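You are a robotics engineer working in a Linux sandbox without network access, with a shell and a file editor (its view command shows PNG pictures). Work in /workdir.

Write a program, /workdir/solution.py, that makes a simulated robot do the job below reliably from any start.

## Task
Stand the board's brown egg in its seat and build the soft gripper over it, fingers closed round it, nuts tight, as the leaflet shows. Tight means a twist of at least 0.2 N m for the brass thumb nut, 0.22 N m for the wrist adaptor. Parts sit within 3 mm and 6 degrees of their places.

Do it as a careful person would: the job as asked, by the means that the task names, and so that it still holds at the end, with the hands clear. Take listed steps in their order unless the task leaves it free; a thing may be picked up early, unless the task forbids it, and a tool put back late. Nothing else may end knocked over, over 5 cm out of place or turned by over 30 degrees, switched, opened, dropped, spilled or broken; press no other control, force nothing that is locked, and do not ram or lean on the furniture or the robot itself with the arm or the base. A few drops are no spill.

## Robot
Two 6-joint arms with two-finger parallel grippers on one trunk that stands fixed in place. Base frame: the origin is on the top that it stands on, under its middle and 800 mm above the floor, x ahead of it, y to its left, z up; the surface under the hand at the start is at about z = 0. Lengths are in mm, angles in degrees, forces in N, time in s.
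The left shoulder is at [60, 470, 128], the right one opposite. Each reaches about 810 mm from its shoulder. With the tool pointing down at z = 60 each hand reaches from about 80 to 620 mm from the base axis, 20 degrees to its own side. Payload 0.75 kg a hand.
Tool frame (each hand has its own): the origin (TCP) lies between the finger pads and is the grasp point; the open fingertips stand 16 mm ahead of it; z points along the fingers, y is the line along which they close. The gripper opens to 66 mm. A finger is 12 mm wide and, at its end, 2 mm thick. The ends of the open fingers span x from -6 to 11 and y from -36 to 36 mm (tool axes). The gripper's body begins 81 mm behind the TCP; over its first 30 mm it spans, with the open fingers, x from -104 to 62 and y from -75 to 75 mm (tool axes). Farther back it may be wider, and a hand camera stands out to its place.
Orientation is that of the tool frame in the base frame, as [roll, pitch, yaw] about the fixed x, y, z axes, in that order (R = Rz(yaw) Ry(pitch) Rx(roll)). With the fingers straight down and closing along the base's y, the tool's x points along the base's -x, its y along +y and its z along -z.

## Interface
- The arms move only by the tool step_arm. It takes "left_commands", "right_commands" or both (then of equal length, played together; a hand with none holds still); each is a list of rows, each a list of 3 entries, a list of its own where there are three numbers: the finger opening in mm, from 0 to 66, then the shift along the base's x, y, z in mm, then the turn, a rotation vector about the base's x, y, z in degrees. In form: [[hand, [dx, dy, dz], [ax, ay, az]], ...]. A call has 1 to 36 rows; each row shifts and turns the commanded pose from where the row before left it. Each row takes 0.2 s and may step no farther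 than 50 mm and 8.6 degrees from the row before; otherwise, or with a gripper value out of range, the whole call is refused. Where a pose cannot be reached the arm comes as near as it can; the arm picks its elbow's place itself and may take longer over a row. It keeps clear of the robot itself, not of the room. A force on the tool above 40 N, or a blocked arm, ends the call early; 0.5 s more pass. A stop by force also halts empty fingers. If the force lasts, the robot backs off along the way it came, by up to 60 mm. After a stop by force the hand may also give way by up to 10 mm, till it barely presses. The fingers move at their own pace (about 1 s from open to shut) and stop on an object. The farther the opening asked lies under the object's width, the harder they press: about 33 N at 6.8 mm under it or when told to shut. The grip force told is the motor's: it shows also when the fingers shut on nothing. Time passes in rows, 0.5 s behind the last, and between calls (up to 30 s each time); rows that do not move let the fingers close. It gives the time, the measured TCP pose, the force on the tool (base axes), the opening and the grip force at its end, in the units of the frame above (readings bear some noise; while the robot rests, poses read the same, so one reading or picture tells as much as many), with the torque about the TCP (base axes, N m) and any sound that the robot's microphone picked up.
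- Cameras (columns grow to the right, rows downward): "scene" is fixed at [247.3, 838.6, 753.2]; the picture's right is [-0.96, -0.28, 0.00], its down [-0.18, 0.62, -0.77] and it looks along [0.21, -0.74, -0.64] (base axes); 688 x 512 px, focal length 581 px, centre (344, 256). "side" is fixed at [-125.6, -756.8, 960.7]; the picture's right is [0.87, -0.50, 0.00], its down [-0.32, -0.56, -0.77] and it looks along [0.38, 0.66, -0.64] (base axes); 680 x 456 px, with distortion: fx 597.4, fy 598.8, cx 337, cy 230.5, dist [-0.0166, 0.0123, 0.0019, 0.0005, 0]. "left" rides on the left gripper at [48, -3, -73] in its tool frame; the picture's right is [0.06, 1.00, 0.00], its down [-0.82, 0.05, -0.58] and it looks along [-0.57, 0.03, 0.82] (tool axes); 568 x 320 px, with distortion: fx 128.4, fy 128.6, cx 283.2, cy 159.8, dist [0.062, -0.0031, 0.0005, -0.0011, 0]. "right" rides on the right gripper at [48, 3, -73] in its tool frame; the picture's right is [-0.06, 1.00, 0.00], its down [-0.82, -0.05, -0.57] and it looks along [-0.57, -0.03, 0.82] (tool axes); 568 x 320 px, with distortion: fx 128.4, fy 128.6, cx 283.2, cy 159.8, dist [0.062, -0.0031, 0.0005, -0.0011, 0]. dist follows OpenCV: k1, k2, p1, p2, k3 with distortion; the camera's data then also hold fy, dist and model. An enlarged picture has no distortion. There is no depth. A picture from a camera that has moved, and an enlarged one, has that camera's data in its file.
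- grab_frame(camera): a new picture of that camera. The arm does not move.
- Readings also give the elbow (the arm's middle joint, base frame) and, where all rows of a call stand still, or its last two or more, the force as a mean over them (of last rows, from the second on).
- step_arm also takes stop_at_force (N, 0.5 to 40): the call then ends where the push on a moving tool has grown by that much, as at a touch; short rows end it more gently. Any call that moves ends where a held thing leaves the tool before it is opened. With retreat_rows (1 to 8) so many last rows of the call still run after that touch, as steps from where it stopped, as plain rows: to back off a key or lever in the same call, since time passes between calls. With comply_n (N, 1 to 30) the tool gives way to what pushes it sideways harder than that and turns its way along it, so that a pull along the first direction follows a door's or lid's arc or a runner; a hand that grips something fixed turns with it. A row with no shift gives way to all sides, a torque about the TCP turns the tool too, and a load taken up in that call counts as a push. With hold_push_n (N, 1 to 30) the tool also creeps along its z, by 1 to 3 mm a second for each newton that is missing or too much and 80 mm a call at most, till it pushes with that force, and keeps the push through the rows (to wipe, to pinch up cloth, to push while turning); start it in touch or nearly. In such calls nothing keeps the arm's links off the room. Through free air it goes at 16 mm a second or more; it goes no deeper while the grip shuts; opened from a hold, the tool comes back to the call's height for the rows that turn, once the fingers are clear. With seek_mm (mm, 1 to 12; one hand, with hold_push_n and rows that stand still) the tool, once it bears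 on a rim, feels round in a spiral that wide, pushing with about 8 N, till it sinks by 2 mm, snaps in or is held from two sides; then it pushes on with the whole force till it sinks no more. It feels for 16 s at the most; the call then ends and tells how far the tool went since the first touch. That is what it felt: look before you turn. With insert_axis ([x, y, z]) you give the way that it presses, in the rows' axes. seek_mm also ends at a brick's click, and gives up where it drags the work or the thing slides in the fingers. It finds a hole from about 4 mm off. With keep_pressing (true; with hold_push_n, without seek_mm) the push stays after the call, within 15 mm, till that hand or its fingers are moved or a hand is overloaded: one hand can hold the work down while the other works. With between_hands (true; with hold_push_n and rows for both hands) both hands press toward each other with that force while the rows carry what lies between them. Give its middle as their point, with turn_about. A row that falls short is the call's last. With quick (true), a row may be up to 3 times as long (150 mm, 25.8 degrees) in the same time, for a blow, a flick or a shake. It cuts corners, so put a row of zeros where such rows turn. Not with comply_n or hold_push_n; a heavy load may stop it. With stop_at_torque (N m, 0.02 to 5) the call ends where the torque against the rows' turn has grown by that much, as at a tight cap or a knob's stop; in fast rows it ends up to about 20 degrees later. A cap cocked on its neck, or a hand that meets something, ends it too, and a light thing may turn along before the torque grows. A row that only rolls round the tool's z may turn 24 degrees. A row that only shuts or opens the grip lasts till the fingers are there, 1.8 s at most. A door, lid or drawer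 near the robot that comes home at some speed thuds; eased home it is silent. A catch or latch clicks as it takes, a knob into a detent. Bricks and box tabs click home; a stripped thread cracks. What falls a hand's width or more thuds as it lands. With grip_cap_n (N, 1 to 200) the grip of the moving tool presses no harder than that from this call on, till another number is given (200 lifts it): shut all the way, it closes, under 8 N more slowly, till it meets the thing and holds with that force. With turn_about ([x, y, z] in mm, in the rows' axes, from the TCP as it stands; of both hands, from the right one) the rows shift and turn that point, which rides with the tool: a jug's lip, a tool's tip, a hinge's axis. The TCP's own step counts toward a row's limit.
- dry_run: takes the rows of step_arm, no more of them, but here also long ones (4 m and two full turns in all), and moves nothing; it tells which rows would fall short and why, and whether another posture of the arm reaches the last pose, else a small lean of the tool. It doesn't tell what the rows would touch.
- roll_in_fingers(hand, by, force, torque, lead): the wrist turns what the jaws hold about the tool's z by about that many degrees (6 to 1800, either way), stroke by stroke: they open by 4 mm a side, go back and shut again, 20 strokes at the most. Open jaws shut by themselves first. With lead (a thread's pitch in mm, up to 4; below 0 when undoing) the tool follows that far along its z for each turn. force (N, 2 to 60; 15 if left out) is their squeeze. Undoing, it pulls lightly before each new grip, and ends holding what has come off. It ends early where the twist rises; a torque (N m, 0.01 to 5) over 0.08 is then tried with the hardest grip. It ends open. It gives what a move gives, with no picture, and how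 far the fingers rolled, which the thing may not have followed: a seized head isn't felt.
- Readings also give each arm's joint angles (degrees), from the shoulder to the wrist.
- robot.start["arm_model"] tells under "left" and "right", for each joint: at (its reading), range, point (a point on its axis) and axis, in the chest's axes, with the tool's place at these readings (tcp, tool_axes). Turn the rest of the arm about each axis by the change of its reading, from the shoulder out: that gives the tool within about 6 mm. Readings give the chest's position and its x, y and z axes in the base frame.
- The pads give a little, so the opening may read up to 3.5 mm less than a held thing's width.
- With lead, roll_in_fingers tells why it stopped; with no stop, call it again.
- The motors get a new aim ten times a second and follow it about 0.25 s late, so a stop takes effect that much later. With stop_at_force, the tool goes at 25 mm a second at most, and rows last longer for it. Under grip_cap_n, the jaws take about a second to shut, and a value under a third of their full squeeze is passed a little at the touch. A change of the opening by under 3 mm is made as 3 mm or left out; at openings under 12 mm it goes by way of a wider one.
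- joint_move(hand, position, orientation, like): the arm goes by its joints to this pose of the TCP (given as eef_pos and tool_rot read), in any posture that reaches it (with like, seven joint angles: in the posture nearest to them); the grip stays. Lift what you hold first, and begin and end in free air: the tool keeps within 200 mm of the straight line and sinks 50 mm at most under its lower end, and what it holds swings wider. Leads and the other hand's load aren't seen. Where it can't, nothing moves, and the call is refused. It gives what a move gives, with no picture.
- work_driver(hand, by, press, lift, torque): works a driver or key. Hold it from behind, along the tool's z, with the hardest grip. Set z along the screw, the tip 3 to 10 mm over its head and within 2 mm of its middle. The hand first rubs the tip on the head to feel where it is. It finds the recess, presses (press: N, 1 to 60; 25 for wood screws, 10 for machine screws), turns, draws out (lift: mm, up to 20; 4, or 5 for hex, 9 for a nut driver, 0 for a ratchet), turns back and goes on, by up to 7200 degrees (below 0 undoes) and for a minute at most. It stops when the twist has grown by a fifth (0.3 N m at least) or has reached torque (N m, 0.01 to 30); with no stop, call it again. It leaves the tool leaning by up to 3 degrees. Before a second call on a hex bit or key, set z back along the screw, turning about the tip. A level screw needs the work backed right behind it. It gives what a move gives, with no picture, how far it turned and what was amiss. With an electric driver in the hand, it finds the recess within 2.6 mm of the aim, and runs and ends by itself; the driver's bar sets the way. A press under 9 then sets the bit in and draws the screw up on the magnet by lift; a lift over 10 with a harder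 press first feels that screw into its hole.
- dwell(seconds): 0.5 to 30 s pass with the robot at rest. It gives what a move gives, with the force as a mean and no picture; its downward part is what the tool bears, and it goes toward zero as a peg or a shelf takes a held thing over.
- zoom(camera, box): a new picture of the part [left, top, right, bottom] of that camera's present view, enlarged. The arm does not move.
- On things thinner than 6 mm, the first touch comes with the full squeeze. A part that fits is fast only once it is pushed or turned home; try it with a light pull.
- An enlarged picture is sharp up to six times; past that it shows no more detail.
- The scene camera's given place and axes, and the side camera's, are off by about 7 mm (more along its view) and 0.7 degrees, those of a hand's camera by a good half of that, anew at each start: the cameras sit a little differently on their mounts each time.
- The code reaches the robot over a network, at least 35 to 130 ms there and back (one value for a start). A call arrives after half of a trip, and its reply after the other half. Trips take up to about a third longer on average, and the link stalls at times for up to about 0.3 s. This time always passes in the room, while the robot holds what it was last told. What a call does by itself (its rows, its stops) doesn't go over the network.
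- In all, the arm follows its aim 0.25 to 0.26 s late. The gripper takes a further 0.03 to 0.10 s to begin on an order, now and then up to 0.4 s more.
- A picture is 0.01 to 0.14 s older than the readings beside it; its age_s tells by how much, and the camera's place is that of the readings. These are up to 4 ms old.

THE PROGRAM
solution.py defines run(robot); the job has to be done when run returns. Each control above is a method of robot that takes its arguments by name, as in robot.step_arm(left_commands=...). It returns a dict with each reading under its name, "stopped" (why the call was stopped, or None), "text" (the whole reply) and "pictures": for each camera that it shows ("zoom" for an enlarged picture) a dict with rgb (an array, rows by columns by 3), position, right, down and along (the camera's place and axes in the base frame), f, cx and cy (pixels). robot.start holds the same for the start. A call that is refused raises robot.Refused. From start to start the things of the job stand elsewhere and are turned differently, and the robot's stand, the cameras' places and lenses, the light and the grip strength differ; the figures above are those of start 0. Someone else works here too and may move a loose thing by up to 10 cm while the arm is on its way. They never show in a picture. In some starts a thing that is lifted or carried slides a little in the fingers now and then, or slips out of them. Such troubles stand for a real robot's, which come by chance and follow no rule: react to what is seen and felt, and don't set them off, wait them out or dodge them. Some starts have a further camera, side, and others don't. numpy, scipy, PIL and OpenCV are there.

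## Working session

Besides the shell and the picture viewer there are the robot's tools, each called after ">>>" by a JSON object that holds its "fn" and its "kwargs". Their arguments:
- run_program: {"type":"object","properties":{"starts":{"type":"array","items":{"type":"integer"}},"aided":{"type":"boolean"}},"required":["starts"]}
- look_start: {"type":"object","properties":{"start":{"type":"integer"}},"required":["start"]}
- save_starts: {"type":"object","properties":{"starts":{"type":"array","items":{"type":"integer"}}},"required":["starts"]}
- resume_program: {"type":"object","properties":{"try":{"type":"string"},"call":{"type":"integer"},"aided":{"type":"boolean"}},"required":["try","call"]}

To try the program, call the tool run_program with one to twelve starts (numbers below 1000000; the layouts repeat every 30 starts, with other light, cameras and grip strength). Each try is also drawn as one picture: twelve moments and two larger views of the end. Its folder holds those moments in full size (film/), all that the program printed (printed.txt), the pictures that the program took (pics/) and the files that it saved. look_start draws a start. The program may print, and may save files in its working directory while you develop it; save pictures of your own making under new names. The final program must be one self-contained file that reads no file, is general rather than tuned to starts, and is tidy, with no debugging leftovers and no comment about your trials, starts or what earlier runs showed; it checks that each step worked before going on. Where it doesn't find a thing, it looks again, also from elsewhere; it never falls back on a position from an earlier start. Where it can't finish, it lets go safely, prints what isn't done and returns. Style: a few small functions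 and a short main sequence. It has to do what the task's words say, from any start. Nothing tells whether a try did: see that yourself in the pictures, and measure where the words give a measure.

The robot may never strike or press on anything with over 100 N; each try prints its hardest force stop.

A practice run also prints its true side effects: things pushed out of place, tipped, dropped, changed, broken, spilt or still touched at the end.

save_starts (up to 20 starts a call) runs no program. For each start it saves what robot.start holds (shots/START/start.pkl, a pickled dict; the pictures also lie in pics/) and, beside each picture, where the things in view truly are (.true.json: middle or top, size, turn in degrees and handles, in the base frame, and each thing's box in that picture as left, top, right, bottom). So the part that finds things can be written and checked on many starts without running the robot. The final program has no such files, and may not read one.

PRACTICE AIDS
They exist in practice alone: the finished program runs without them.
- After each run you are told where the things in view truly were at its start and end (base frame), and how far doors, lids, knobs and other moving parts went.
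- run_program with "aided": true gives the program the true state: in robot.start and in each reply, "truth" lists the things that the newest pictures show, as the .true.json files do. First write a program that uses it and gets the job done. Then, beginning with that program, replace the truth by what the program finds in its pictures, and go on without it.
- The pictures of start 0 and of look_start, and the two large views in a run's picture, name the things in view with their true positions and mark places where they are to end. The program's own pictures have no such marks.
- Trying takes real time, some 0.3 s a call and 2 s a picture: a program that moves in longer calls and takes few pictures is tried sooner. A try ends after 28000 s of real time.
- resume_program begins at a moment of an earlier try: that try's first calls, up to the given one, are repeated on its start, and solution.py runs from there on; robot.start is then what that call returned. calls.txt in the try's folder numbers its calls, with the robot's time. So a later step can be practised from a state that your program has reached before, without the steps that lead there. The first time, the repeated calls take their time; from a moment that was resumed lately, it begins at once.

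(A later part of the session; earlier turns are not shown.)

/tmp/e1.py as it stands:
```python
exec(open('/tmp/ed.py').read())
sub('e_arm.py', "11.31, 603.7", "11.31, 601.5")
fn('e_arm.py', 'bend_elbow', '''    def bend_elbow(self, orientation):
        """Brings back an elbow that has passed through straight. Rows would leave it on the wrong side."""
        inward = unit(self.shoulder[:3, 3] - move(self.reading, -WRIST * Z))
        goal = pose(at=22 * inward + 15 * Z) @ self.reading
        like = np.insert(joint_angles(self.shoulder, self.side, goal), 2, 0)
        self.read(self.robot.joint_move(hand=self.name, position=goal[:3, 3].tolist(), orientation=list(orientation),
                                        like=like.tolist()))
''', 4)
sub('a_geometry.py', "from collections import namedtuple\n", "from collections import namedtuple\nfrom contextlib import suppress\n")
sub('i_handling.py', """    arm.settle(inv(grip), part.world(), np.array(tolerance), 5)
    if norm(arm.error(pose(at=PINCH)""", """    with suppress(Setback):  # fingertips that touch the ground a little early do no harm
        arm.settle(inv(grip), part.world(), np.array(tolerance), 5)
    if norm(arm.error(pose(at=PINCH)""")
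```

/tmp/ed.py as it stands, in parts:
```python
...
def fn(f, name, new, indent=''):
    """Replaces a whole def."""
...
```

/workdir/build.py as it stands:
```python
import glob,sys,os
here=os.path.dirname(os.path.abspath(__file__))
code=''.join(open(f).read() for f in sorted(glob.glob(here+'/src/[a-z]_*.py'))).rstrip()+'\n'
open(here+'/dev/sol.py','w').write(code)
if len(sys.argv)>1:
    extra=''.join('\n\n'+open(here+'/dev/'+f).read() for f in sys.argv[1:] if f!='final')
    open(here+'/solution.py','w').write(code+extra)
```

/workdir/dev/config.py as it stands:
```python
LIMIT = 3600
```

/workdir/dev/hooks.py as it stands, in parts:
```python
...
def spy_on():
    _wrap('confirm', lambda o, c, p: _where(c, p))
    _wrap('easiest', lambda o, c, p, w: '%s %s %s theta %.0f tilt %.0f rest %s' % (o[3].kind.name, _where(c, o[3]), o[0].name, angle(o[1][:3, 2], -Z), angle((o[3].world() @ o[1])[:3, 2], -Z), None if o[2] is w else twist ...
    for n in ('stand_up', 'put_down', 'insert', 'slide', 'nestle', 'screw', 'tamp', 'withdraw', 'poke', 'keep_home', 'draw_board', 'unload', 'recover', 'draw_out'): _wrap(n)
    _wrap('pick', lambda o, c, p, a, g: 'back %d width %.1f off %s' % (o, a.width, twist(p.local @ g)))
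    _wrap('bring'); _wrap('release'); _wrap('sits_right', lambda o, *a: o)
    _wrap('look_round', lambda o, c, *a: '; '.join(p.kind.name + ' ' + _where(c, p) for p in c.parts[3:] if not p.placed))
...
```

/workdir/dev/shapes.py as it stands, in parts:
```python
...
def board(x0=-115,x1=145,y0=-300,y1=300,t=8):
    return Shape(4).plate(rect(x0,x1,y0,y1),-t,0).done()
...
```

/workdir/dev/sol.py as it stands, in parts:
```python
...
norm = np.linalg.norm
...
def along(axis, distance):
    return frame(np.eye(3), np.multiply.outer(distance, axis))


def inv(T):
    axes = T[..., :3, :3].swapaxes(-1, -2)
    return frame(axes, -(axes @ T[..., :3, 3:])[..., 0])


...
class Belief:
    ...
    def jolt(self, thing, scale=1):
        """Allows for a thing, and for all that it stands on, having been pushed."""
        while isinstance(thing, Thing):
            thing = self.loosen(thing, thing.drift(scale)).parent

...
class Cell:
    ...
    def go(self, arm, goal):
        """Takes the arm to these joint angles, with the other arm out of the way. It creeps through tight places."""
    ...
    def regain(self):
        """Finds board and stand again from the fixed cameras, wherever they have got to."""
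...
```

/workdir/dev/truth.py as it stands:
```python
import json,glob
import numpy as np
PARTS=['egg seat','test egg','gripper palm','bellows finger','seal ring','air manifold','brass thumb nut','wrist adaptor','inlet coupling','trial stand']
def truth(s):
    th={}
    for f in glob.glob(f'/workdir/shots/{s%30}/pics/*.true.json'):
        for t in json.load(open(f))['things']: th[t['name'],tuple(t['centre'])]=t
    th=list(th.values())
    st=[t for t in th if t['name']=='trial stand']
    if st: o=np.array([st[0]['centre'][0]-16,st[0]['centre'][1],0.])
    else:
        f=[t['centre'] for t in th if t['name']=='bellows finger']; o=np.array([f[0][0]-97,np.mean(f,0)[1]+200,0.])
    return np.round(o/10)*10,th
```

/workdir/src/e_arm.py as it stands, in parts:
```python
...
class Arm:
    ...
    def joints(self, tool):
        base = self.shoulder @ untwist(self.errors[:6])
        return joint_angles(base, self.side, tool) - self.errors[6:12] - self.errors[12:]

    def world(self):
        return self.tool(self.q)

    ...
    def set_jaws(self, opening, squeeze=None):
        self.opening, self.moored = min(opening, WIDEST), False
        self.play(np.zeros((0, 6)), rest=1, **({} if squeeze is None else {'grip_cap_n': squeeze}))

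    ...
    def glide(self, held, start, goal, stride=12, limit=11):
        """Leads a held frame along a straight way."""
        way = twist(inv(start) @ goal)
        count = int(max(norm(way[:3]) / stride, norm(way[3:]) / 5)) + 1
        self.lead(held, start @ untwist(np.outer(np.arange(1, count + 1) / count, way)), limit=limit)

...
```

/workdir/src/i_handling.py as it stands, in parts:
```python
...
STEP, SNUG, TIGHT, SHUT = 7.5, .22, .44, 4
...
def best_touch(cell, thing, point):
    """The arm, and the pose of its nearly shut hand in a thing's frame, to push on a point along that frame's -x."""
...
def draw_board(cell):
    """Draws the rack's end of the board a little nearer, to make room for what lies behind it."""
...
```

```bash
cd /workdir; sed -i '/11.31, 603.7/d; s/^\x27\x27\x27, 4)/\x27\x27\x27, "    ")/' /tmp/e1.py; cat >> /tmp/e1.py <<'EOF'
fn('i_handling.py', 'draw_board', '''def draw_board(cell):
    """Draws the rack's end of the board a little nearer, to make room for what lies behind it."""
    board, cell.drawn = cell.board, True
    arm, touch = best_touch(cell, board, (126, -255, 105))
    arm.set_jaws(SHUT)
    cell.go(arm, arm.joints(board.world() @ along(X, 10) @ touch))
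    for shift in (-18, -18, -18, 12):
        if shift > 0 or norm((inv(cell.mat.world()) @ board.world())[:2, 3]) < 30:
            arm.glide(inv(touch), arm.world() @ inv(touch), board.world() @ along(X, shift), 4, 20)
            cell.belief.jolt(board, 20)
            cell.regain()
    for part in cell.parts:
        part.sure &= part.parent is not cell.mat
''')
EOF
python3 /tmp/e1.py; grep -n "STRETCHED" src/*.py; grep -n "def bend_elbow" -A8 src/e_arm.py; grep -h "regain" runs/056*/log.txt runs/054*/log.txt | head -40; grep -l draw_board runs/05*/log.txt
```

```text
src/e_arm.py:3:UPPER_ARM, FOREARM, WRIST, BEND, STRETCHED = 305.9, 300.0, 199.8, 11.31, 601.5
src/e_arm.py:234:        lean = np.degrees(max(norm(wrist) - STRETCHED, 0) / (WRIST + 15) / (axis @ axis + .01))
148:    def bend_elbow(self, orientation):
149-        """Brings back an elbow that has passed through straight. Rows would leave it on the wrong side."""
150-        inward = unit(self.shoulder[:3, 3] - move(self.reading, -WRIST * Z))
151-        goal = pose(at=22 * inward + 15 * Z) @ self.reading
152-        like = np.insert(joint_angles(self.shoulder, self.side, goal), 2, 0)
153-        self.read(self.robot.joint_move(hand=self.name, position=goal[:3, 3].tolist(), orientation=list(orientation),
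154-                                        like=like.tolist()))
155-
156-    def follow(self, path, lags, **options):
    regain True board [361.7  93.4  -0.3] stand [-0.   0.2 -0.2] F [array([ 10.2, -11.5,   4.9]), array([3.4, 0.3, 3.9])]
    regain True board [363.1  91.3  -0.4] stand [ 0.4 -0.3 -0.6] F [array([ 11.4, -11.9,   5.3]), array([3.4, 0.3, 3.9])]
    regain True board [378.5  82.4   1.8] stand [ 0.1 -2.7 -1.3] F [array([4. , 0.1, 5. ]), array([7.3, 3.6, 1. ])]
    regain True board [378.3  82.    1.8] stand [-0.1 -2.7 -1.3] F [array([ 5.5, -4.1,  2.6]), array([2.1, 0. , 1.4])]
    regain True board [378.2  82.1   1.8] stand [-0.1 -2.7 -1.3] F [array([-6.7,  7.7, -5.7]), array([2.1, 0. , 1.4])]
    regain True board [378.2  82.1   1.8] stand [-0.1 -2.7 -1.3] F [array([-6.7,  7.7, -5.7]), array([2.1, 0. , 1.4])]
    regain True board [378.2  82.1   1.8] stand [-0.1 -2.7 -1.3] F [array([-6.7,  7.7, -5.7]), array([2.1, 0. , 1.4])]
    regain True board [378.2  82.1   1.8] stand [-0.1 -2.7 -1.3] F [array([-6.7,  7.7, -5.7]), array([2.1, 0. , 1.4])]
    regain True board [378.2  82.1   1.8] stand [-0.1 -2.7 -1.3] F [array([-6.7,  7.7, -5.7]), array([2.1, 0. , 1.4])]
    regain True board [378.2  82.1   1.8] stand [-0.1 -2.7 -1.3] F [array([-6.7,  7.7, -5.7]), array([2.1, 0. , 1.4])]
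    regain True board [378.2  82.1   1.8] stand [-0.1 -2.7 -1.3] F [array([-6.7,  7.7, -5.7]), array([2.1, 0. , 1.4])]
    regain True board [378.2  82.1   1.8] stand [-0.1 -2.7 -1.3] F [array([-6.7,  7.7, -5.7]), array([2.1, 0. , 1.4])]
    regain True board [378.2  82.1   1.8] stand [-0.1 -2.7 -1.3] F [array([-6.7,  7.7, -5.7]), array([2.1, 0. , 1.4])]
    regain True board [378.2  82.1   1.9] stand [-0.1 -2.7 -1.3] F [array([-6.7,  7.7, -5.7]), array([2.1, 0. , 1.4])]
    regain True board [378.2  82.1   1.9] stand [-0.1 -2.7 -1.3] F [array([-6.7,  7.7, -5.7]), array([2.1, 0. , 1.4])]
    regain True board [357.4 -14.8   0.5] stand [-23.9   1.3  13.2] F [array([3. , 0.1, 3.5]), array([-10.8,  -6.8,  -2.8])]
    regain True board [348.6 -15.7  -1. ] stand [-23.9   1.3  13.3] F [array([3. , 0.1, 3.5]), array([17.8, -3.2, -4.6])]
    regain True board [337.7 -14.8  -2.8] stand [-23.9   1.4  13.3] F [array([3. , 0.1, 3.5]), array([17.7, -1.2,  1.1])]
    regain True board [328.1 -14.4  -4.3] stand [-23.9   1.4  13.3] F [array([3. , 0.1, 3.5]), array([15.2, -1.8,  1.1])]
    regain True board [327.7 -14.3  -4.3] stand [-23.9   1.4  13.4] F [array([3. , 0.1, 3.5]), array([-3.5,  0.3,  0.4])]
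    regain True board [329.  -13.6  -4.5] stand [-24.3   0.6  13.4] F [array([3.7, 0.2, 5.1]), array([0.9, 0.9, 1.9])]
    regain True board [362.2  -0.3   0.3] stand [-0.8  3.9  4.2] F [array([-6.3,  1.1,  0.2]), array([3.9, 1.3, 4.2])]
    regain True board [360.3  -8.4   0.3] stand [4.6 2.9 2.5] F [array([2.2, 0.7, 4.4]), array([-0.1,  1.1, 15. ])]
    regain True board [357.4 -12.8   0.3] stand [3.9 2.4 2.5] F [array([2.2, 0.7, 4.4]), array([-1.6, -0.2, 11.1])]
    regain True board [356.9 -13.8   0.4] stand [3.5 1.9 2.4] F [array([2.2, 0.7, 4.4]), array([-1.3, -0.4, 11.7])]
    regain True board [355.5 -16.2   0.4] stand [ 6.1 -1.7 -0.3] F [array([2.2, 0.7, 4.4]), array([ 2.3,  2.7, 13.8])]
    regain True board [355.1 -15.7   0.4] stand [ 6.3 -0.5 -0.5] F [array([-9.1,  3.4, -2.5]), array([ 2.7, -0.1,  3.5])]
    regain True board [355.4 -15.6   0.4] stand [ 6.1 -0.8 -0.5] F [array([-1.6, -0.9,  1.6]), array([2.5, 0.6, 4.2])]
    regain True board [355.3 -15.7   0.4] stand [ 6.1 -0.9 -0.5] F [array([-1.6, -0.9,  1.6]), array([2.5, 0.6, 4.2])]
    regain True board [355.2 -15.7   0.4] stand [ 6.2 -1.  -0.5] F [array([-1.6, -0.9,  1.6]), array([2.5, 0.6, 4.2])]
    regain True board [355.2 -15.7   0.4] stand [ 6.2 -1.  -0.5] F [array([-1.6, -0.9,  1.6]), array([2.5, 0.6, 4.2])]
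    regain True board [355.2 -15.7   0.4] stand [ 6.2 -1.  -0.5] F [array([-1.6, -0.9,  1.6]), array([2.5, 0.6, 4.2])]
    regain True board [355.2 -15.7   0.4] stand [ 6.2 -1.  -0.4] F [array([-1.6, -0.9,  1.6]), array([2.5, 0.6, 4.2])]
    regain True board [355.2 -15.7   0.4] stand [ 6.2 -1.  -0.4] F [array([-1.6, -0.9,  1.6]), array([2.5, 0.6, 4.2])]
    regain True board [355.2 -15.8   0.4] stand [ 6.2 -1.  -0.4] F [array([-1.6, -0.9,  1.6]), array([2.5, 0.6, 4.2])]
    regain True board [355.1 -15.8   0.4] stand [ 6.2 -1.  -0.4] F [array([-1.6, -0.9,  1.6]), array([2.5, 0.6, 4.2])]
    regain True board [355.1 -15.8   0.4] stand [ 6.2 -1.  -0.4] F [array([-1.6, -0.9,  1.6]), array([2.5, 0.6, 4.2])]
    regain True board [355.1 -15.8   0.4] stand [ 6.2 -1.  -0.4] F [array([-1.6, -0.9,  1.6]), array([2.5, 0.6, 4.2])]
    regain True board [366.5  -4.2  -0.4] stand [ 2.5 -0.4 -0.9] F [array([-2. ,  6.8,  4.3]), array([2.8, 1.6, 4.2])]
    regain True board [366.5  -4.2  -0.4] stand [ 2.4 -0.4 -0.9] F [array([-0.5, -1.8,  4. ]), array([2.8, 1.6, 4.2])]
runs/054_start150/log.txt
runs/054_start154/log.txt
runs/054_start174/log.txt
runs/055_start180/log.txt
runs/055_start182/log.txt
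runs/055_start183/log.txt
runs/055_start184/log.txt
runs/055_start190/log.txt
runs/055_start193/log.txt
runs/055_start199/log.txt
runs/055_start204/log.txt
runs/055_start205/log.txt
runs/056_start211/log.txt
runs/056_start222/log.txt
runs/056_start225/log.txt
```

```bash
cd /workdir; sed -i "s/'unload', 'recover', 'draw_out'): _wrap(n)/'unload', 'recover', 'draw_out', 'slide_out'): _wrap(n)/" dev/hooks.py; python3 build.py; python3 build.py hooks.py r_job.py; cd dev; export OMP_NUM_THREADS=1; (timeout 550 python3 mock.py 2 > /tmp/m2.txt 2>&1 &); timeout 550 python3 mock.py 4 > /tmp/m4.txt 2>&1; sleep 20; tail -5 /tmp/m2.txt /tmp/m4.txt; for n in 2 4; do grep -E "^(FIT|PRINT|FAILED|ENDED|TIME|CRASH|   STOP|slide_out|put_down)" /tmp/mock$n/log.txt | cut -c1-110 | tr '\n' ';'; echo; done
```

```text
FIT seat 1;FIT egg 1;FIT palm 1;FIT nut 1;FIT nut 2;FIT nut 3;FIT finger 1;FIT finger 2;FIT finger 3;FIT ring 1;FIT ring 2;FIT ring 3;FIT manifold 1;FIT adaptor 1;FIT coupling 1;
FIT seat 1;FIT egg 1;FIT palm 1;FIT nut 1;FIT nut 2;FIT nut 3;FIT finger 1;FIT finger 2;FIT finger 3;FIT ring 1;FIT ring 2;PRINT 1139 Once more: no hand gets at the ring.;PRINT 1241 Once more: no hand gets at the ring.;FAILED the ring is not fitted;ENDED the ring is not fitted;tail: option used in invalid context -- 5
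```

```bash
cd /workdir; cat src/h_parts.py; cat dev/mock.py | head -120
```

```text
# ------------------------------------------------------------------------------------------- loose parts

PINCH = np.array([4.1, 0, 15.25])
ANY_WAY = swing(Z, directions(48))
FACE_UP = combine(swing(Z, np.r_[[Z], np.c_[arc(.4, 0, 288, step=72), np.ones(5)]]), about(Z, np.arange(0, 120, 12)))
FALLEN = combine(combine(about(Z, np.arange(0, 360, 15)), about(Y, [75, 90, 105])), about(Z, [0, 90, 180, 270]))
HANGING = along(X, np.arange(-30, 11, 10)) @ pose(at=-FINGER.middle)
ASKEW = combine(about(Z, np.arange(0, 360, 7.5)), about(X, [0, -8, 8, -16, 16, -25, 25]))
ROUND, THREEFOLD, ALL_ROUND = about(Z, np.arange(0, 360, 15)), about(Z, [0, 120, 240]), np.arange(-180, 180, 10)


def pinches(points, leans, depth=4, spins=(0,), cost=0):
    """Tool poses that close along y on these points, leaning from straight above, each with a cost."""
    tools, costs = [], []
    for rank, point in enumerate(points):
        for lean in leans:
            past = depth * max(abs(np.sin(np.radians(lean))), .25)
            tools.append(about(Z, spins) @ pose((0, 180 - lean, 0), point) @ pose(at=past * Z - PINCH))
            costs += [cost + .6 * rank] * len(spins)
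    return [(np.vstack(tools), np.array(costs))]


def face_pinches(height):
    """Tool poses that close on the two ends of a round part, whose middle is at this height."""
    (tools, costs), = pinches(np.outer((0, 4, -4), X), [0], spins=(0, 180), cost=2)
    return [(along(Z, height) @ about(X, 90) @ tools, costs)]


def finger_pinches():
    """A finger is best held by its head, so that the hand's camera sees that from the side. The barb may do."""
    (tools, costs), = pinches([7 * Z, 10 * Z], range(-70, 71, 10), spins=(0, 90, 180, 270))
    costs = costs + (3 - angle((tools @ GAZE)[:, :3, 3], Z) / 15).clip(0)
    return [(tools, costs)] + pinches([27 * Z], range(-50, 51, 10), spins=range(0, 360, 15), cost=12)


class Kind:
    """What parts of one kind look like, and how they can be held.

    They are spotted as patches of a tint. A token is what tells their two ends apart. A part that is less than
    caught mm from its place stays there when it is let go.
    """

    def __init__(self, name, shape, count, tint, patch, width, squeeze, grips, caught, symmetry=ROUND, poses=None,
                 token=None, soft=False):
        self.name, self.shape, self.count, self.tint, self.patch = name, shape, count, tint, patch
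        self.width, self.squeeze, self.caught, self.symmetry = width, squeeze, caught, symmetry
        self.token, self.soft, self.round, self.gape, self.ajar = token, soft, len(symmetry) > 3, width + 11, width + 5
        self.grips, self.costs = map(np.concatenate, zip(*grips))
        self.waist, self.size = .46 * min(shape.points[:, 2].max(), 33), 30 if shape is FINGER else shape.radius
        self.poses = (ANY_WAY if self.round else FACE_UP) @ pose(at=-shape.middle) if poses is None else poses

    def doubt(self, shift, turn):
        return loose(self.shape.middle, shift, np.broadcast_to(turn, 3) * (1, 1, not self.round))

    def girth(self, grip):
        """The width on which a grip closes."""
        if self.shape is not FINGER:
            return self.width if abs(grip[2, 1]) < .7 else np.ptp(self.shape.points[:, 2])
        return 8 if move(grip, PINCH)[2] > 16 else abs(grip[:2, 1]) @ (21.4, 27)


KINDS = {kind.name: kind for kind in [
    Kind('palm', PALM, 1, 'white', 32, 18, 200, pinches([19 * Z], range(-45, 46, 15), spins=range(0, 120, 15)), 10,
         THREEFOLD),
    Kind('manifold', MANIFOLD, 1, 'white', 22, 22, 200, pinches([(32, 0, 6), (32, 0, 8)], range(-40, 41, 10)), 7,
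         THREEFOLD),
    Kind('egg', EGG, 2, 'shell', 24, 43, 15, pinches([26 * Z], [*ALL_ROUND, 75, 85], 5), 3, token=EGG),
    Kind('seat', SEAT, 1, 'black', 19, 36, 10, pinches(np.outer((20, 23, 16), Z), [*ALL_ROUND, 65, 75]), 5,
         token=SEAT_FOOT, soft=True),
    Kind('adaptor', ADAPTOR, 1, 'metal', 21, 42, 22, pinches(np.outer((13, 22), Z), ALL_ROUND), 9.5),
    Kind('coupling', COUPLING, 1, 'blue', 9, 16, 200, pinches(np.outer((19, 21), Z), ALL_ROUND, 3.5), 7),
    Kind('nut', NUT, 3, 'brass', 12, 25.5, 32, pinches(np.outer((10, 11.5, 8.5), Z), ALL_ROUND, 3.5) + face_pinches(7.5), 9.5),
    Kind('ring', RING, 3, 'blue', 8, 16, 3, pinches(np.outer((5, 6.5, 7.5), Z), ALL_ROUND, 3) + face_pinches(5), 11,
         np.r_[ROUND, ROUND @ pivot(5 * Z, about(X, 180))], soft=True),
    Kind('finger', FINGER, 3, 'brass', 8, 27, 200, finger_pinches(), 14, pose()[None], FALLEN @ along(Z, -25),
         soft=True)]}


class Part(Thing):
    def __init__(self, cell, kind, T):
        super().__init__(kind.shape, T)
        self.kind, self.site, self.sure, self.hops, self.rescues = kind, None, False, 0, 0
        self.placed = False
        self.lay(cell, T, kind.doubt(3, 5))

    def lay(self, cell, T, doubt):
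        """Counts the part among those that lie loose, at this pose."""
        self.parent = cell.support(move(T, self.shape.middle))
        self.local = inv(self.parent.world()) @ T
        cell.parts.append(cell.belief.reset(self, doubt))

    def centre(self):
        return move(self.world(), self.shape.middle)

    def drift(self, scale):
        """A held part may slide or turn between the fingers. A fitted one has only a little play."""
        if not isinstance(self.parent, Arm):
            return self.kind.doubt(*scale * np.array((.1, .1) if self.placed else (.8, 1.5)))
        keep = np.diag([1, 1, 1, 1, 1, not self.kind.round]) * scale
        return keep @ loose(inv(self.local) @ pose(at=PINCH), (1.2, .2, 1.2), (2, 4, 2)) @ keep


def spots_near(cell, centre, reach, step):
    """Points on table, mat and board round a point, as far as things may lie."""
    spots = grid(rect(-320, 320, -420, 420), step)
    on_board = within(BOARD_EDGE, move(inv(cell.board.world()) @ cell.mat.world(), spots))
    spots[:, 2] = np.select([on_board, within(MAT_EDGE, spots)], [0, -8], -23)
    spots = move(cell.mat.world(), spots)
    return spots[norm((spots - centre)[:, :2], axis=1) < reach]


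def proposals(kind, views, spots):
    """The places, best first, where the views show patches of a kind's tint and size."""
    centres = spots + min(kind.patch, kind.shape.middle[2]) * Z
    shown = [view.shows(spots + 14 * Z) for view in views]
    scores = sum(seen * view.patches(kind.tint, centres, kind.patch) for view, seen in zip(views, shown))
    scores = scores / (np.sum(shown, 0) + .4)
    while scores.max() > .1:
        best = centres[scores.argmax()]
        yield best
        scores[norm(centres - best, axis=1) < 1.8 * kind.patch] = 0


def best_views(views, centre, count=3):
    """The few views that show a point best, from different sides."""
    probes, chosen = centre + 6 * directions(9), []
    views = [(view, view.shows(probes).mean()) for view in views]
    for _ in range(count):
        worth = [seen * scale_of([view], centre) ** .5 * min([40] + [
            angle(view.pose[:3, 3] - centre, other.pose[:3, 3] - centre) for other in chosen]) for view, seen in views]
        if max(worth) > .1:
            chosen.append(views[np.argmax(worth)][0])
    return chosen


def candidates(cell, kind, views, spots, count):
    """Fits of a kind in the likeliest places, best first. A finger may also hang anywhere along a rack's slot."""
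    views, found = [cell.refresh(view) for view in views], []
    places = [(centre, kind.poses) for centre in islice(proposals(kind, views, spots), count)]
    for slot in move(cell.board.world(), np.c_[RACK_SLOTS, [130] * 3]) if kind.shape is FINGER else []:
        free = all(norm(part.centre() - slot) > 30 for part in cell.parts)
        if free and norm((spots - slot)[:, :2], axis=1).min() < 20:
            places.append((slot, frame(cell.board.world()[:3, :3], 0 * Z) @ HANGING))
    for centre, poses in places:
        chosen = best_views(views, centre)
        if chosen:
            found.append(identify(kind.shape, poses, centre, chosen))
    return sorted(found, key=lambda item: -item[0])


def search(cell, views, spots):
    """Adds the parts that are still unaccounted for, as far as these views show them."""
    for kind in KINDS.values():
        missing = kind.count - sum(part.kind is kind for part in cell.parts)
        refuted, found = [place for other, place in cell.refuted if other is kind], []
        for evidence, fit, _ in candidates(cell, kind, views, spots, missing + 3 + len(refuted[-3:])) if missing > 0 else []:
            centre = move(fit.pose, kind.shape.middle)
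            found.append((evidence * .4 ** sum(norm(centre - place) < 12 for place in refuted), centre, fit.pose))
        for evidence, centre, T in sorted(found, key=lambda item: -item[0]):
            apart = all(norm(centre - part.centre()) > .6 * (kind.patch + part.kind.patch) for part in cell.parts)
            if missing and evidence > .8 and apart:
                Part(cell, kind, T)
                missing -= 1


def end_for_end(kind, T):
    return T @ pivot(kind.shape.middle, about(X, 180))


def endwise(part, views):
    """How much better the views agree with a part as it is believed to lie than with the same part end for end."""
    kind, total = part.kind, 0
    if kind.token is None:
        return np.inf
    for view in views:
        for sign, T in ((1, part.world()), (-1, end_for_end(kind, part.world()))):
            T = refine(kind.shape, T, kind.doubt(2, 2), [view], part).pose
            fit = refine(kind.token, T, kind.doubt(.3, .3), [view], part, (1.5, 1))
            total += sign * (fit.score - .5) * fit.seen
    return total


def strike_off(cell, part):
    cell.parts.remove(part)
    cell.refuted.append((part.kind, part.centre()))


def level(cell, part):
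    """A round part that nearly stands on one of its ends does so exactly."""
    axis = part.local[:3, 2]
    if part.kind.round and abs(axis[2]) > .99 and part.centre()[2] < BOARD_TOP + part.shape.radius + 3:
        part.local = pivot(move(part.local, part.shape.middle), swing(axis, np.sign(axis[2]) * Z)) @ part.local
        cell.belief.reset(part, part.kind.doubt(1, .7))


def best_fit(cell, kind, views, centre, poses=()):
    """The best fit of a kind near a point, also in these likely poses, and how much it looks like that kind."""
    found = candidates(cell, kind, views, spots_near(cell, centre, 15 + kind.patch, 2), 2)
    found.append(identify(kind.shape, pose(at=-centre) @ poses if len(poses) else kind.poses, centre, views))
    return max(found, key=lambda item: item[0])[1:]


def is_coupling(cell, ring, views):
    """The coupling's collar looks like a ring. Tells whether that is what was fitted, and lets the two swap if so."""
    kind, centre = KINDS['coupling'], move(ring.pose, RING.middle)
    fit, _ = best_fit(cell, kind, views, centre)
    merits = [(other.score - .5) * other.seen ** .5 for other in (fit, ring)]
    if merits[0] < merits[1] or norm(move(fit.pose, COUPLING.middle) - centre) > 14:
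        return False
    for former in [part for part in cell.parts if part.kind is kind]:
        cell.parts.remove(former)
        Part(cell, KINDS['ring'], former.world() @ along(Z, 14.6))
    Part(cell, kind, fit.pose)
    return True


def confirm(cell, part):
    """Looks at a loose part closely from two sides, or more if its ends look alike. If it isn't there, it is struck off."""
    kind, T, centre, views = part.kind, part.world(), part.centre(), []
    strike_off(cell, part)
    for _ in range(2):
        views.append(cell.examine(centre, kind.size + 18, views))
    fit, likeness = best_fit(cell, kind, views, centre, np.array([T, end_for_end(kind, T)]))
    if kind.shape is RING and (is_coupling(cell, fit, views) or fit.score < .64) or fit.score < .52 or likeness < .3:
        raise Setback(f'the {kind.name} is not where it was seen')
    cell.refuted.pop()
    part.lay(cell, fit.pose, kind.doubt(1.5, 2.5))
    while len(views) < 5 and abs(endwise(part, views)) < 8:
        views.append(cell.examine(centre, kind.size + 18, views, [part]))
    if endwise(part, views) < 0:
        part.local = end_for_end(kind, part.local)
    cell.observe(part, views[-1])
    level(cell, part)
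    part.sure = True


"""python3 mock.py START : runs /workdir/solution.py's logic against a perfect robot, with vision stubbed."""
import sys, os, pickle, json
st = int(sys.argv[1]); os.makedirs('/tmp/mock%d' % st, exist_ok=True); os.chdir('/tmp/mock%d' % st)
if os.path.exists('log.txt'): os.remove('log.txt')
sys.path.insert(0, '/workdir/dev')
exec(open('/workdir/solution.py').read())
from truth import truth
class Mock:
    class Refused(Exception): pass
    def __init__(s):
        s.start = pickle.load(open('/workdir/shots/%d/start.pkl' % (st % 30), 'rb')); s.r = {k: v for k, v in s.start.items() if k != 'pictures'}; s.turned = 0; s.cmd = {}
    def sag(s, arm, q):
        _, fore, tool = links(arm.shoulder, arm.side, q + .01 * np.eye(7, 6, -1)); h = .05 * fore[..., 2, 3] + .145 * move(tool, -96 * Z)[..., 2]
        return (h[1:] - h[0]) / .01 / STIFFNESS
    def step_arm(s, **k):
        name = 'left' if 'left_commands' in k else 'right'; rows = k[name + '_commands']; arm = [a for a in CELL.arms if a.name == name][0]
        assert 1 <= len(rows) <= 36; json.dumps(k)
        lim = 3 if k.get('quick') else 1
        T = s.cmd.setdefault(name, links(arm.shoulder, arm.side, arm.q + s.sag(arm, arm.q))[2]); r = s.r = dict(s.r, stopped=None, text='')
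        for o, d, a in rows:
            assert 0 <= o <= 66 and norm(d) <= 50 * lim and norm(a) <= 8.6 * lim, (o, d, a)
            T[:3, 3] += d; T[:3, :3] = pose(a)[:3, :3] @ T[:3, :3]
            if 'stop_at_torque' in k: s.turned += norm(a)
        r['time'] += .2 * len(rows) + .6; r[name + '_wrist_torque'] = [0, 0, .4 * (s.turned > 2200)]; r[name + '_wrist_force'] = [0, 0, 0]
        if 'stop_at_torque' in k and s.turned > 2200: r['stopped'] = 'torque'
        if 'hold_push_n' in k and arm.load is not None:
            ax = np.array(k['insert_axis']); T[:3, 3] += ax * ((GOAL - arm.load.world())[:3, 3] @ ax - 6 * (arm.load.kind.name in ('nut', 'adaptor'))); s.turned = 0
        q = joint_angles(arm.shoulder, arm.side, T); P = links(arm.shoulder, arm.side, q - s.sag(arm, q))[2]
        if o < 1:
            near = arm.load or min(CELL.parts, key=lambda p: norm(p.centre() - move(arm.world(), PINCH))); o = near.kind.girth(inv(near.world()) @ arm.world()) - 1
        r[name + '_grip_width'] = o; r[name + '_eef_pos'] = P[:3, 3]; r[name + '_tool_rot'] = Rotation.from_matrix(P[:3, :3]).as_euler('xyz', degrees=True)
        return r
    def dwell(s, **k): s.r = dict(s.r, time=s.r["time"] + k["seconds"]); return s.r
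    def zoom(s, **k): s.r = dict(s.r, time=s.r['time'] + .3); return s.r
def snap(s, camera, centre=None, radius=None):
    if centre is not None: camera.box(centre, radius)
    s.robot.zoom(); import copy
    return s.stamp(copy.copy(camera.first), camera)
Cell.snap = snap; Cell.observe = lambda *a, **k: True; endwise = lambda *a: 99; Cell.sample_board = lambda *a: None
FRICTION = FRICTION * 1e-3
NAMES = {'egg seat': 'seat', 'test egg': 'egg', 'gripper palm': 'palm', 'seal ring': 'ring', 'air manifold': 'manifold', 'brass thumb nut': 'nut', 'wrist adaptor': 'adaptor', 'inlet coupling': 'coupling'}
o, things = truth(st)
def find_station(s):
    s.board.local = pose(at=o + 23 * Z)
    for t in (s.board, s.stand, s.mat, s.station): s.belief.reset(t, spread(1, 1, 1, .1, .1, .1))
Cell.find_station = find_station
def true_pose(kind, t):
    return about(Z, t['yaw'])[:3, :3], t
def true_pose(kind, t):
    tilt = t.get('tilt', 0)
    R = about(Z, t['yaw']) @ about(Y, tilt)
    pts = kind.shape.points
    return pose(at=np.array(t['centre'], float)) @ R @ pose(at=-(pts.min(0) + pts.max(0)) / 2)
def search(cell, views, spots):
    if len(cell.parts) > 3: return
    for t in things:
        if t['name'] in NAMES:
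            kind = KINDS[NAMES[t['name']]]; Part(cell, kind, true_pose(kind, t))
def confirm(cell, part):
    views = []
    for _ in range(2): views.append(cell.examine(part.centre(), part.kind.shape.radius + 18, views, [part]))
    part.sure = True
SKIP = sys.argv[2].split(',') if len(sys.argv) > 2 else (); LIMIT = 9999; TRIES = 2
def save(*a): pass
run(Mock())
```

```bash
cd /workdir; grep -E "^(FIT|easiest|slide|put_down|draw_out|bring)" /tmp/mock2/log.txt | sed -n '/finger 1/,/ring 1/p' | cut -c1-200; cat dev/relay.py
```

```text
FIT finger 1
easiest calls 819-819 t 967 cpu 0.6 finger [ 100. -144.  130.] tilt 0 right theta 30 tilt 30 rest None
easiest calls 819-819 t 967 cpu 0.2 finger [ 100. -144.  130.] tilt 0 right theta 30 tilt 30 rest None
draw_out calls 831-842 t 986 cpu 0.1 
bring calls 842-850 t 994 cpu 0.4 
slide calls 850-900 t 1025 cpu 0.5 
FIT finger 2
easiest calls 908-908 t 1030 cpu 0.4 finger [ 100. -200.  130.] tilt 0 right theta 30 tilt 30 rest None
easiest calls 908-908 t 1030 cpu 0.2 finger [ 100. -200.  130.] tilt 0 right theta 30 tilt 30 rest None
draw_out calls 920-931 t 1048 cpu 0.1 
bring calls 931-939 t 1056 cpu 0.3 
slide calls 939-993 t 1090 cpu 0.5 
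FIT finger 3
easiest calls 1001-1001 t 1095 cpu 0.2 finger [ 100. -256.  130.] tilt 0 right theta 30 tilt 30 rest None
draw_out calls 1013-1024 t 1116 cpu 0.1 
bring calls 1024-1032 t 1126 cpu 0.5 
slide calls 1032-1071 t 1150 cpu 0.4 
FIT ring 1
from eggfin import *
np.set_printoptions(precision=0)
def show(c, arm, grip, way):
    q = arm.joints(way[-2:] @ grip)
    T = way[-1] @ grip
    return '%s lean %.0f h %.0f closing %s q3 %.0f q5 %.0f drag %.1f' % (arm.name[0], angle(T[:3, 2], -Z), move(grip, PINCH)[2], 'x' if abs(grip[0,1])>.7 else 'y', q[:, 2].min(), q[-1, 4], arm.drag(q[0], way[-1, :3, 0]))
for st in (7, 10, 13, 4, 3, 2, 15, 29):
    c = final(st, 6); palm = [p for p in c.parts if p.kind.name == 'palm'][0]
    print(st, c.board.local[:2, 3])
    for way in SLOT_WAYS:
        site = Site(palm, way); fs = [p for p in c.parts if p.kind.name == 'finger' and not p.placed]
        out = []
        for hop in range(4):
            opts = []
            for enough, more in zip((16, 19, 35, np.inf), zip(*[plans(c, p, site) for p in fs])):
                opts += more; b = min(opts, key=lambda o: o[0])
                if b[0] < enough: break
            cost, arm, grip, stop, p = b
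            out.append('cost %.0f from %s (%s) to %s (%s)' % (cost, (inv(c.board.world()) @ p.world())[:2, 3], show(c, arm, grip, p.world()[None]), (inv(c.board.world()) @ stop.world()[-1])[:2, 3], show(c, arm, grip, stop.world())))
            p.parent, p.local = stop.base, stop.way[-1]; fs = [p]
            if stop is site: p.placed = True; break
            p.hops += 1
        print('   ', ' || '.join(out))
```

```bash
cd /workdir/dev; export OMP_NUM_THREADS=1; python3 relay.py 2>&1 | cut -c1-420; grep -n "FRICTION" mock.py
```

```text
7 [360. 100.]
    cost 11 from [ 100. -144.] (l lean 40 h 8 closing x q3 42 q5 67 drag 11.2) to [20. 35.] (l lean 40 h 8 closing x q3 106 q5 41 drag 2.8)
    cost 9 from [ 100. -256.] (r lean 40 h 8 closing x q3 87 q5 63 drag 6.5) to [ 20. -35.] (r lean 40 h 8 closing x q3 56 q5 61 drag 5.5)
    cost 21 from [ 100. -200.] (r lean 10 h 6 closing x q3 49 q5 89 drag 9.6) to [  93. -256.] (r lean 10 h 6 closing x q3 48 q5 102 drag 9.6) || cost 9 from [  93. -256.] (r lean 40 h 5 closing x q3 89 q5 62 drag 6.3) to [-40.   0.] (r lean 40 h 5 closing x q3 58 q5 57 drag 4.7)
10 [310. 100.]
    cost 10 from [ 100. -144.] (l lean 40 h 8 closing x q3 60 q5 58 drag 6.9) to [20. 35.] (l lean 40 h 8 closing x q3 112 q5 43 drag 3.4)
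    cost 9 from [ 100. -200.] (r lean 40 h 8 closing x q3 91 q5 56 drag 5.8) to [ 20. -35.] (r lean 40 h 8 closing x q3 63 q5 60 drag 5.6)
    cost 17 from [ 100. -256.] (r lean 10 h 6 closing y q3 79 q5 77 drag 5.6) to [  93. -256.] (r lean 10 h 6 closing y q3 63 q5 97 drag 7.2) || cost 9 from [  93. -256.] (r lean 40 h 5 closing x q3 101 q5 58 drag 5.7) to [-40.   0.] (r lean 40 h 5 closing x q3 67 q5 52 drag 3.7)
13 [360. 250.]
    cost 9 from [ 100. -144.] (l lean 20 h 6 closing y q3 65 q5 74 drag 6.4) to [20. 35.] (l lean 20 h 6 closing y q3 93 q5 88 drag 1.4)
    cost 9 from [ 100. -200.] (l lean 30 h 5 closing y q3 58 q5 72 drag 6.2) to [ 20. -35.] (l lean 30 h 5 closing y q3 103 q5 54 drag 5.7)
    cost 11 from [ 100. -256.] (l lean 30 h 5 closing x q3 41 q5 76 drag 11.5) to [-40.   0.] (l lean 30 h 5 closing x q3 85 q5 107 drag 4.3)
4 [360.   0.]
    cost 21 from [ 100. -256.] (r lean 30 h 5 closing x q3 59 q5 106 drag 8.1) to [-40.   0.] (r lean 30 h 5 closing x q3 78 q5 62 drag 4.3) || cost 9 from [-40.   0.] (l lean 40 h 5 closing y q3 66 q5 78 drag 2.7) to [20. 35.] (l lean 40 h 5 closing y q3 60 q5 84 drag 1.5)
    cost 9 from [ 100. -144.] (r lean 40 h 8 closing x q3 85 q5 63 drag 6.5) to [ 20. -35.] (r lean 40 h 8 closing x q3 86 q5 48 drag 3.7)
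    cost 17 from [ 100. -200.] (r lean 20 h 6 closing x q3 80 q5 74 drag 6.7) to [  93. -256.] (r lean 20 h 6 closing x q3 67 q5 98 drag 7.2) || cost 9 from [  93. -256.] (r lean 40 h 5 closing x q3 97 q5 69 drag 6.3) to [-40.   0.] (r lean 40 h 5 closing x q3 86 q5 51 drag 4.3)
3 [310.   0.]
    cost 17 from [ 100. -256.] (r lean 20 h 6 closing y q3 72 q5 103 drag 7.3) to [-40.   0.] (r lean 20 h 6 closing y q3 57 q5 89 drag 2.6) || cost 9 from [-40.   0.] (l lean 40 h 5 closing y q3 70 q5 81 drag 1.9) to [20. 35.] (l lean 40 h 5 closing y q3 74 q5 77 drag 1.9)
    cost 9 from [ 100. -144.] (r lean 30 h 5 closing x q3 91 q5 63 drag 5.8) to [ 20. -35.] (r lean 30 h 5 closing x q3 83 q5 60 drag 4.1)
    cost 10 from [ 100. -200.] (r lean 20 h 6 closing y q3 62 q5 106 drag 8.1) to [-40.   0.] (r lean 20 h 6 closing y q3 57 q5 89 drag 2.6)
2 [360. -50.]
    cost 19 from [ 100. -200.] (r lean 10 h 6 closing y q3 65 q5 97 drag 8.1) to [-40.   0.] (r lean 10 h 6 closing y q3 61 q5 90 drag 4.1) || cost 10 from [-40.   0.] (l lean 50 h 5 closing y q3 53 q5 82 drag 2.6) to [20. 35.] (l lean 50 h 5 closing y q3 53 q5 82 drag 1.9)
    cost 9 from [ 100. -144.] (r lean 30 h 5 closing x q3 85 q5 68 drag 6.5) to [ 20. -35.] (r lean 30 h 5 closing x q3 88 q5 56 drag 3.1)
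    cost 9 from [ 100. -256.] (r lean 30 h 5 closing x q3 71 q5 100 drag 7.1) to [-40.   0.] (r lean 30 h 5 closing x q3 87 q5 61 drag 4.4)
15 [360.  50.]
    cost 19 from [ 100. -144.] (l lean 60 h 8 closing x q3 51 q5 50 drag 9.1) to [20. 35.] (l lean 60 h 8 closing x q3 114 q5 28 drag 3.3)
    cost 9 from [ 100. -200.] (r lean 40 h 8 closing x q3 86 q5 63 drag 6.5) to [ 20. -35.] (r lean 40 h 8 closing x q3 73 q5 53 drag 4.3)
    cost 15 from [ 100. -256.] (r lean 20 h 6 closing x q3 50 q5 106 drag 9.3) to [-40.   0.] (r lean 20 h 6 closing x q3 47 q5 82 drag 5.3)
29 [310.  50.]
    cost 11 from [ 100. -144.] (l lean 40 h 8 closing x q3 40 q5 64 drag 10.4) to [20. 35.] (l lean 40 h 8 closing x q3 103 q5 46 drag 3.8)
    cost 9 from [ 100. -200.] (r lean 40 h 8 closing x q3 98 q5 58 drag 5.8) to [ 20. -35.] (r lean 40 h 8 closing x q3 79 q5 54 drag 4.6)
    cost 11 from [ 100. -256.] (r lean 30 h 5 closing x q3 61 q5 109 drag 6.9) to [-40.   0.] (r lean 30 h 5 closing x q3 70 q5 62 drag 3.6)
40:FRICTION = FRICTION * 1e-3
```

```bash
cd /workdir/dev; export OMP_NUM_THREADS=1; sed -i 's/^FRICTION = FRICTION \* 1e-3/FRICTION = FRICTION * 1e-3; _drag = Arm.drag; Arm.drag = lambda s, q, a: _drag(s, q, a) * (1e3 if np.ndim(q) > 1 else 1)/' mock.py; (timeout 550 python3 mock.py 2 > /tmp/m2.txt 2>&1 &); timeout 550 python3 mock.py 3 > /tmp/m3.txt 2>&1; sleep 15; cat /tmp/m2.txt /tmp/m3.txt | tail; for n in 2 3; do grep -E "^(FIT|easiest|slide|put_down|draw_out|bring|PRINT|CRASH|pick|release)" /tmp/mock$n/log.txt | sed -n '/finger 1/,/finger 2/p' | cut -c1-200; grep -E "^(FIT|PRINT|FAILED|ENDED|TIME|CRASH|   STOP)" /tmp/mock$n/log.txt | cut -c1-110 | tr '\n' ';'; done
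```

```text
FIT finger 1
easiest calls 819-819 t 967 cpu 2.4 finger [ 100. -200.  130.] tilt 0 right theta 10 tilt 10 rest [-40.    0.    8.7   0.    0.  180. ]
easiest calls 819-819 t 967 cpu 0.8 finger [ 100. -200.  130.] tilt 0 right theta 10 tilt 10 rest [-40.    0.    8.7   0.    0.  180. ]
pick finger calls 819-831 t 979 cpu 0.1 back 50 width 26.0 off [0.2 0.  0.4 0.  0.  0. ]
draw_out calls 831-842 t 987 cpu 0.1 
bring calls 842-851 t 999 cpu 0.4 
slide calls 851-894 t 1024 cpu 0.5 
release palm calls 894-900 t 1029 cpu 0.0 
put_down calls 842-900 t 1029 cpu 0.9 
easiest calls 900-900 t 1029 cpu 0.2 finger [-39.8  -0.2 168.6] tilt 0 left theta 60 tilt 60 rest None
pick finger calls 900-913 t 1044 cpu 0.2 back 50 width 26.0 off [ 0.2  0.   0.4  0.  -0.1 -0. ]
slide_out calls 913-949 t 1061 cpu 0.5 
draw_out calls 913-949 t 1061 cpu 0.5 
bring calls 949-957 t 1073 cpu 2.1 
slide calls 957-991 t 1091 cpu 0.5 
release palm calls 991-997 t 1096 cpu 0.0 
FIT finger 2
FIT seat 1;FIT egg 1;FIT palm 1;FIT nut 1;FIT nut 2;FIT nut 3;FIT finger 1;FIT finger 2;FIT finger 3;FIT ring 1;FIT ring 2;FIT ring 3;FIT manifold 1;FIT adaptor 1;FIT coupling 1;FIT finger 1
easiest calls 794-794 t 982 cpu 2.4 finger [ 100. -256.  130.] tilt 0 right theta 20 tilt 20 rest [-40.    0.    8.7   0.    0.  180. ]
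easiest calls 794-794 t 982 cpu 0.9 finger [ 100. -256.  130.] tilt 0 right theta 20 tilt 20 rest [-40.    0.    8.7   0.    0.  180. ]
pick finger calls 794-806 t 994 cpu 0.1 back 50 width 26.0 off [ 0.3  0.   0.5  0.  -0.   0. ]
draw_out calls 806-817 t 1002 cpu 0.1 
bring calls 817-826 t 1013 cpu 0.4 
slide calls 826-869 t 1039 cpu 0.5 
release palm calls 869-875 t 1043 cpu 0.0 
put_down calls 817-875 t 1043 cpu 0.9 
easiest calls 875-875 t 1043 cpu 0.2 finger [-39.8  -0.2 168.6] tilt 0 left theta 40 tilt 40 rest None
pick finger calls 875-888 t 1058 cpu 0.1 back 50 width 26.0 off [ 0.2  0.   0.4  0.1 -0.  -0. ]
slide_out calls 888-924 t 1076 cpu 0.5 
draw_out calls 888-924 t 1076 cpu 0.5 
bring calls 924-932 t 1085 cpu 1.9 
slide calls 932-970 t 1107 cpu 0.4 
release palm calls 970-976 t 1112 cpu 0.0 
FIT finger 2
FIT seat 1;FIT egg 1;FIT palm 1;FIT nut 1;FIT nut 2;FIT nut 3;FIT finger 1;FIT finger 2;FIT finger 3;FIT ring 1;FIT ring 2;FIT ring 3;FIT manifold 1;FIT adaptor 1;FIT coupling 1;
```

```bash
cd /workdir; cp -r src src_10; python3 build.py hooks.py r_job.py; cat dev/config.py; cat dev/resume.txt
```

```text
LIMIT = 3600
035_start16 259
```

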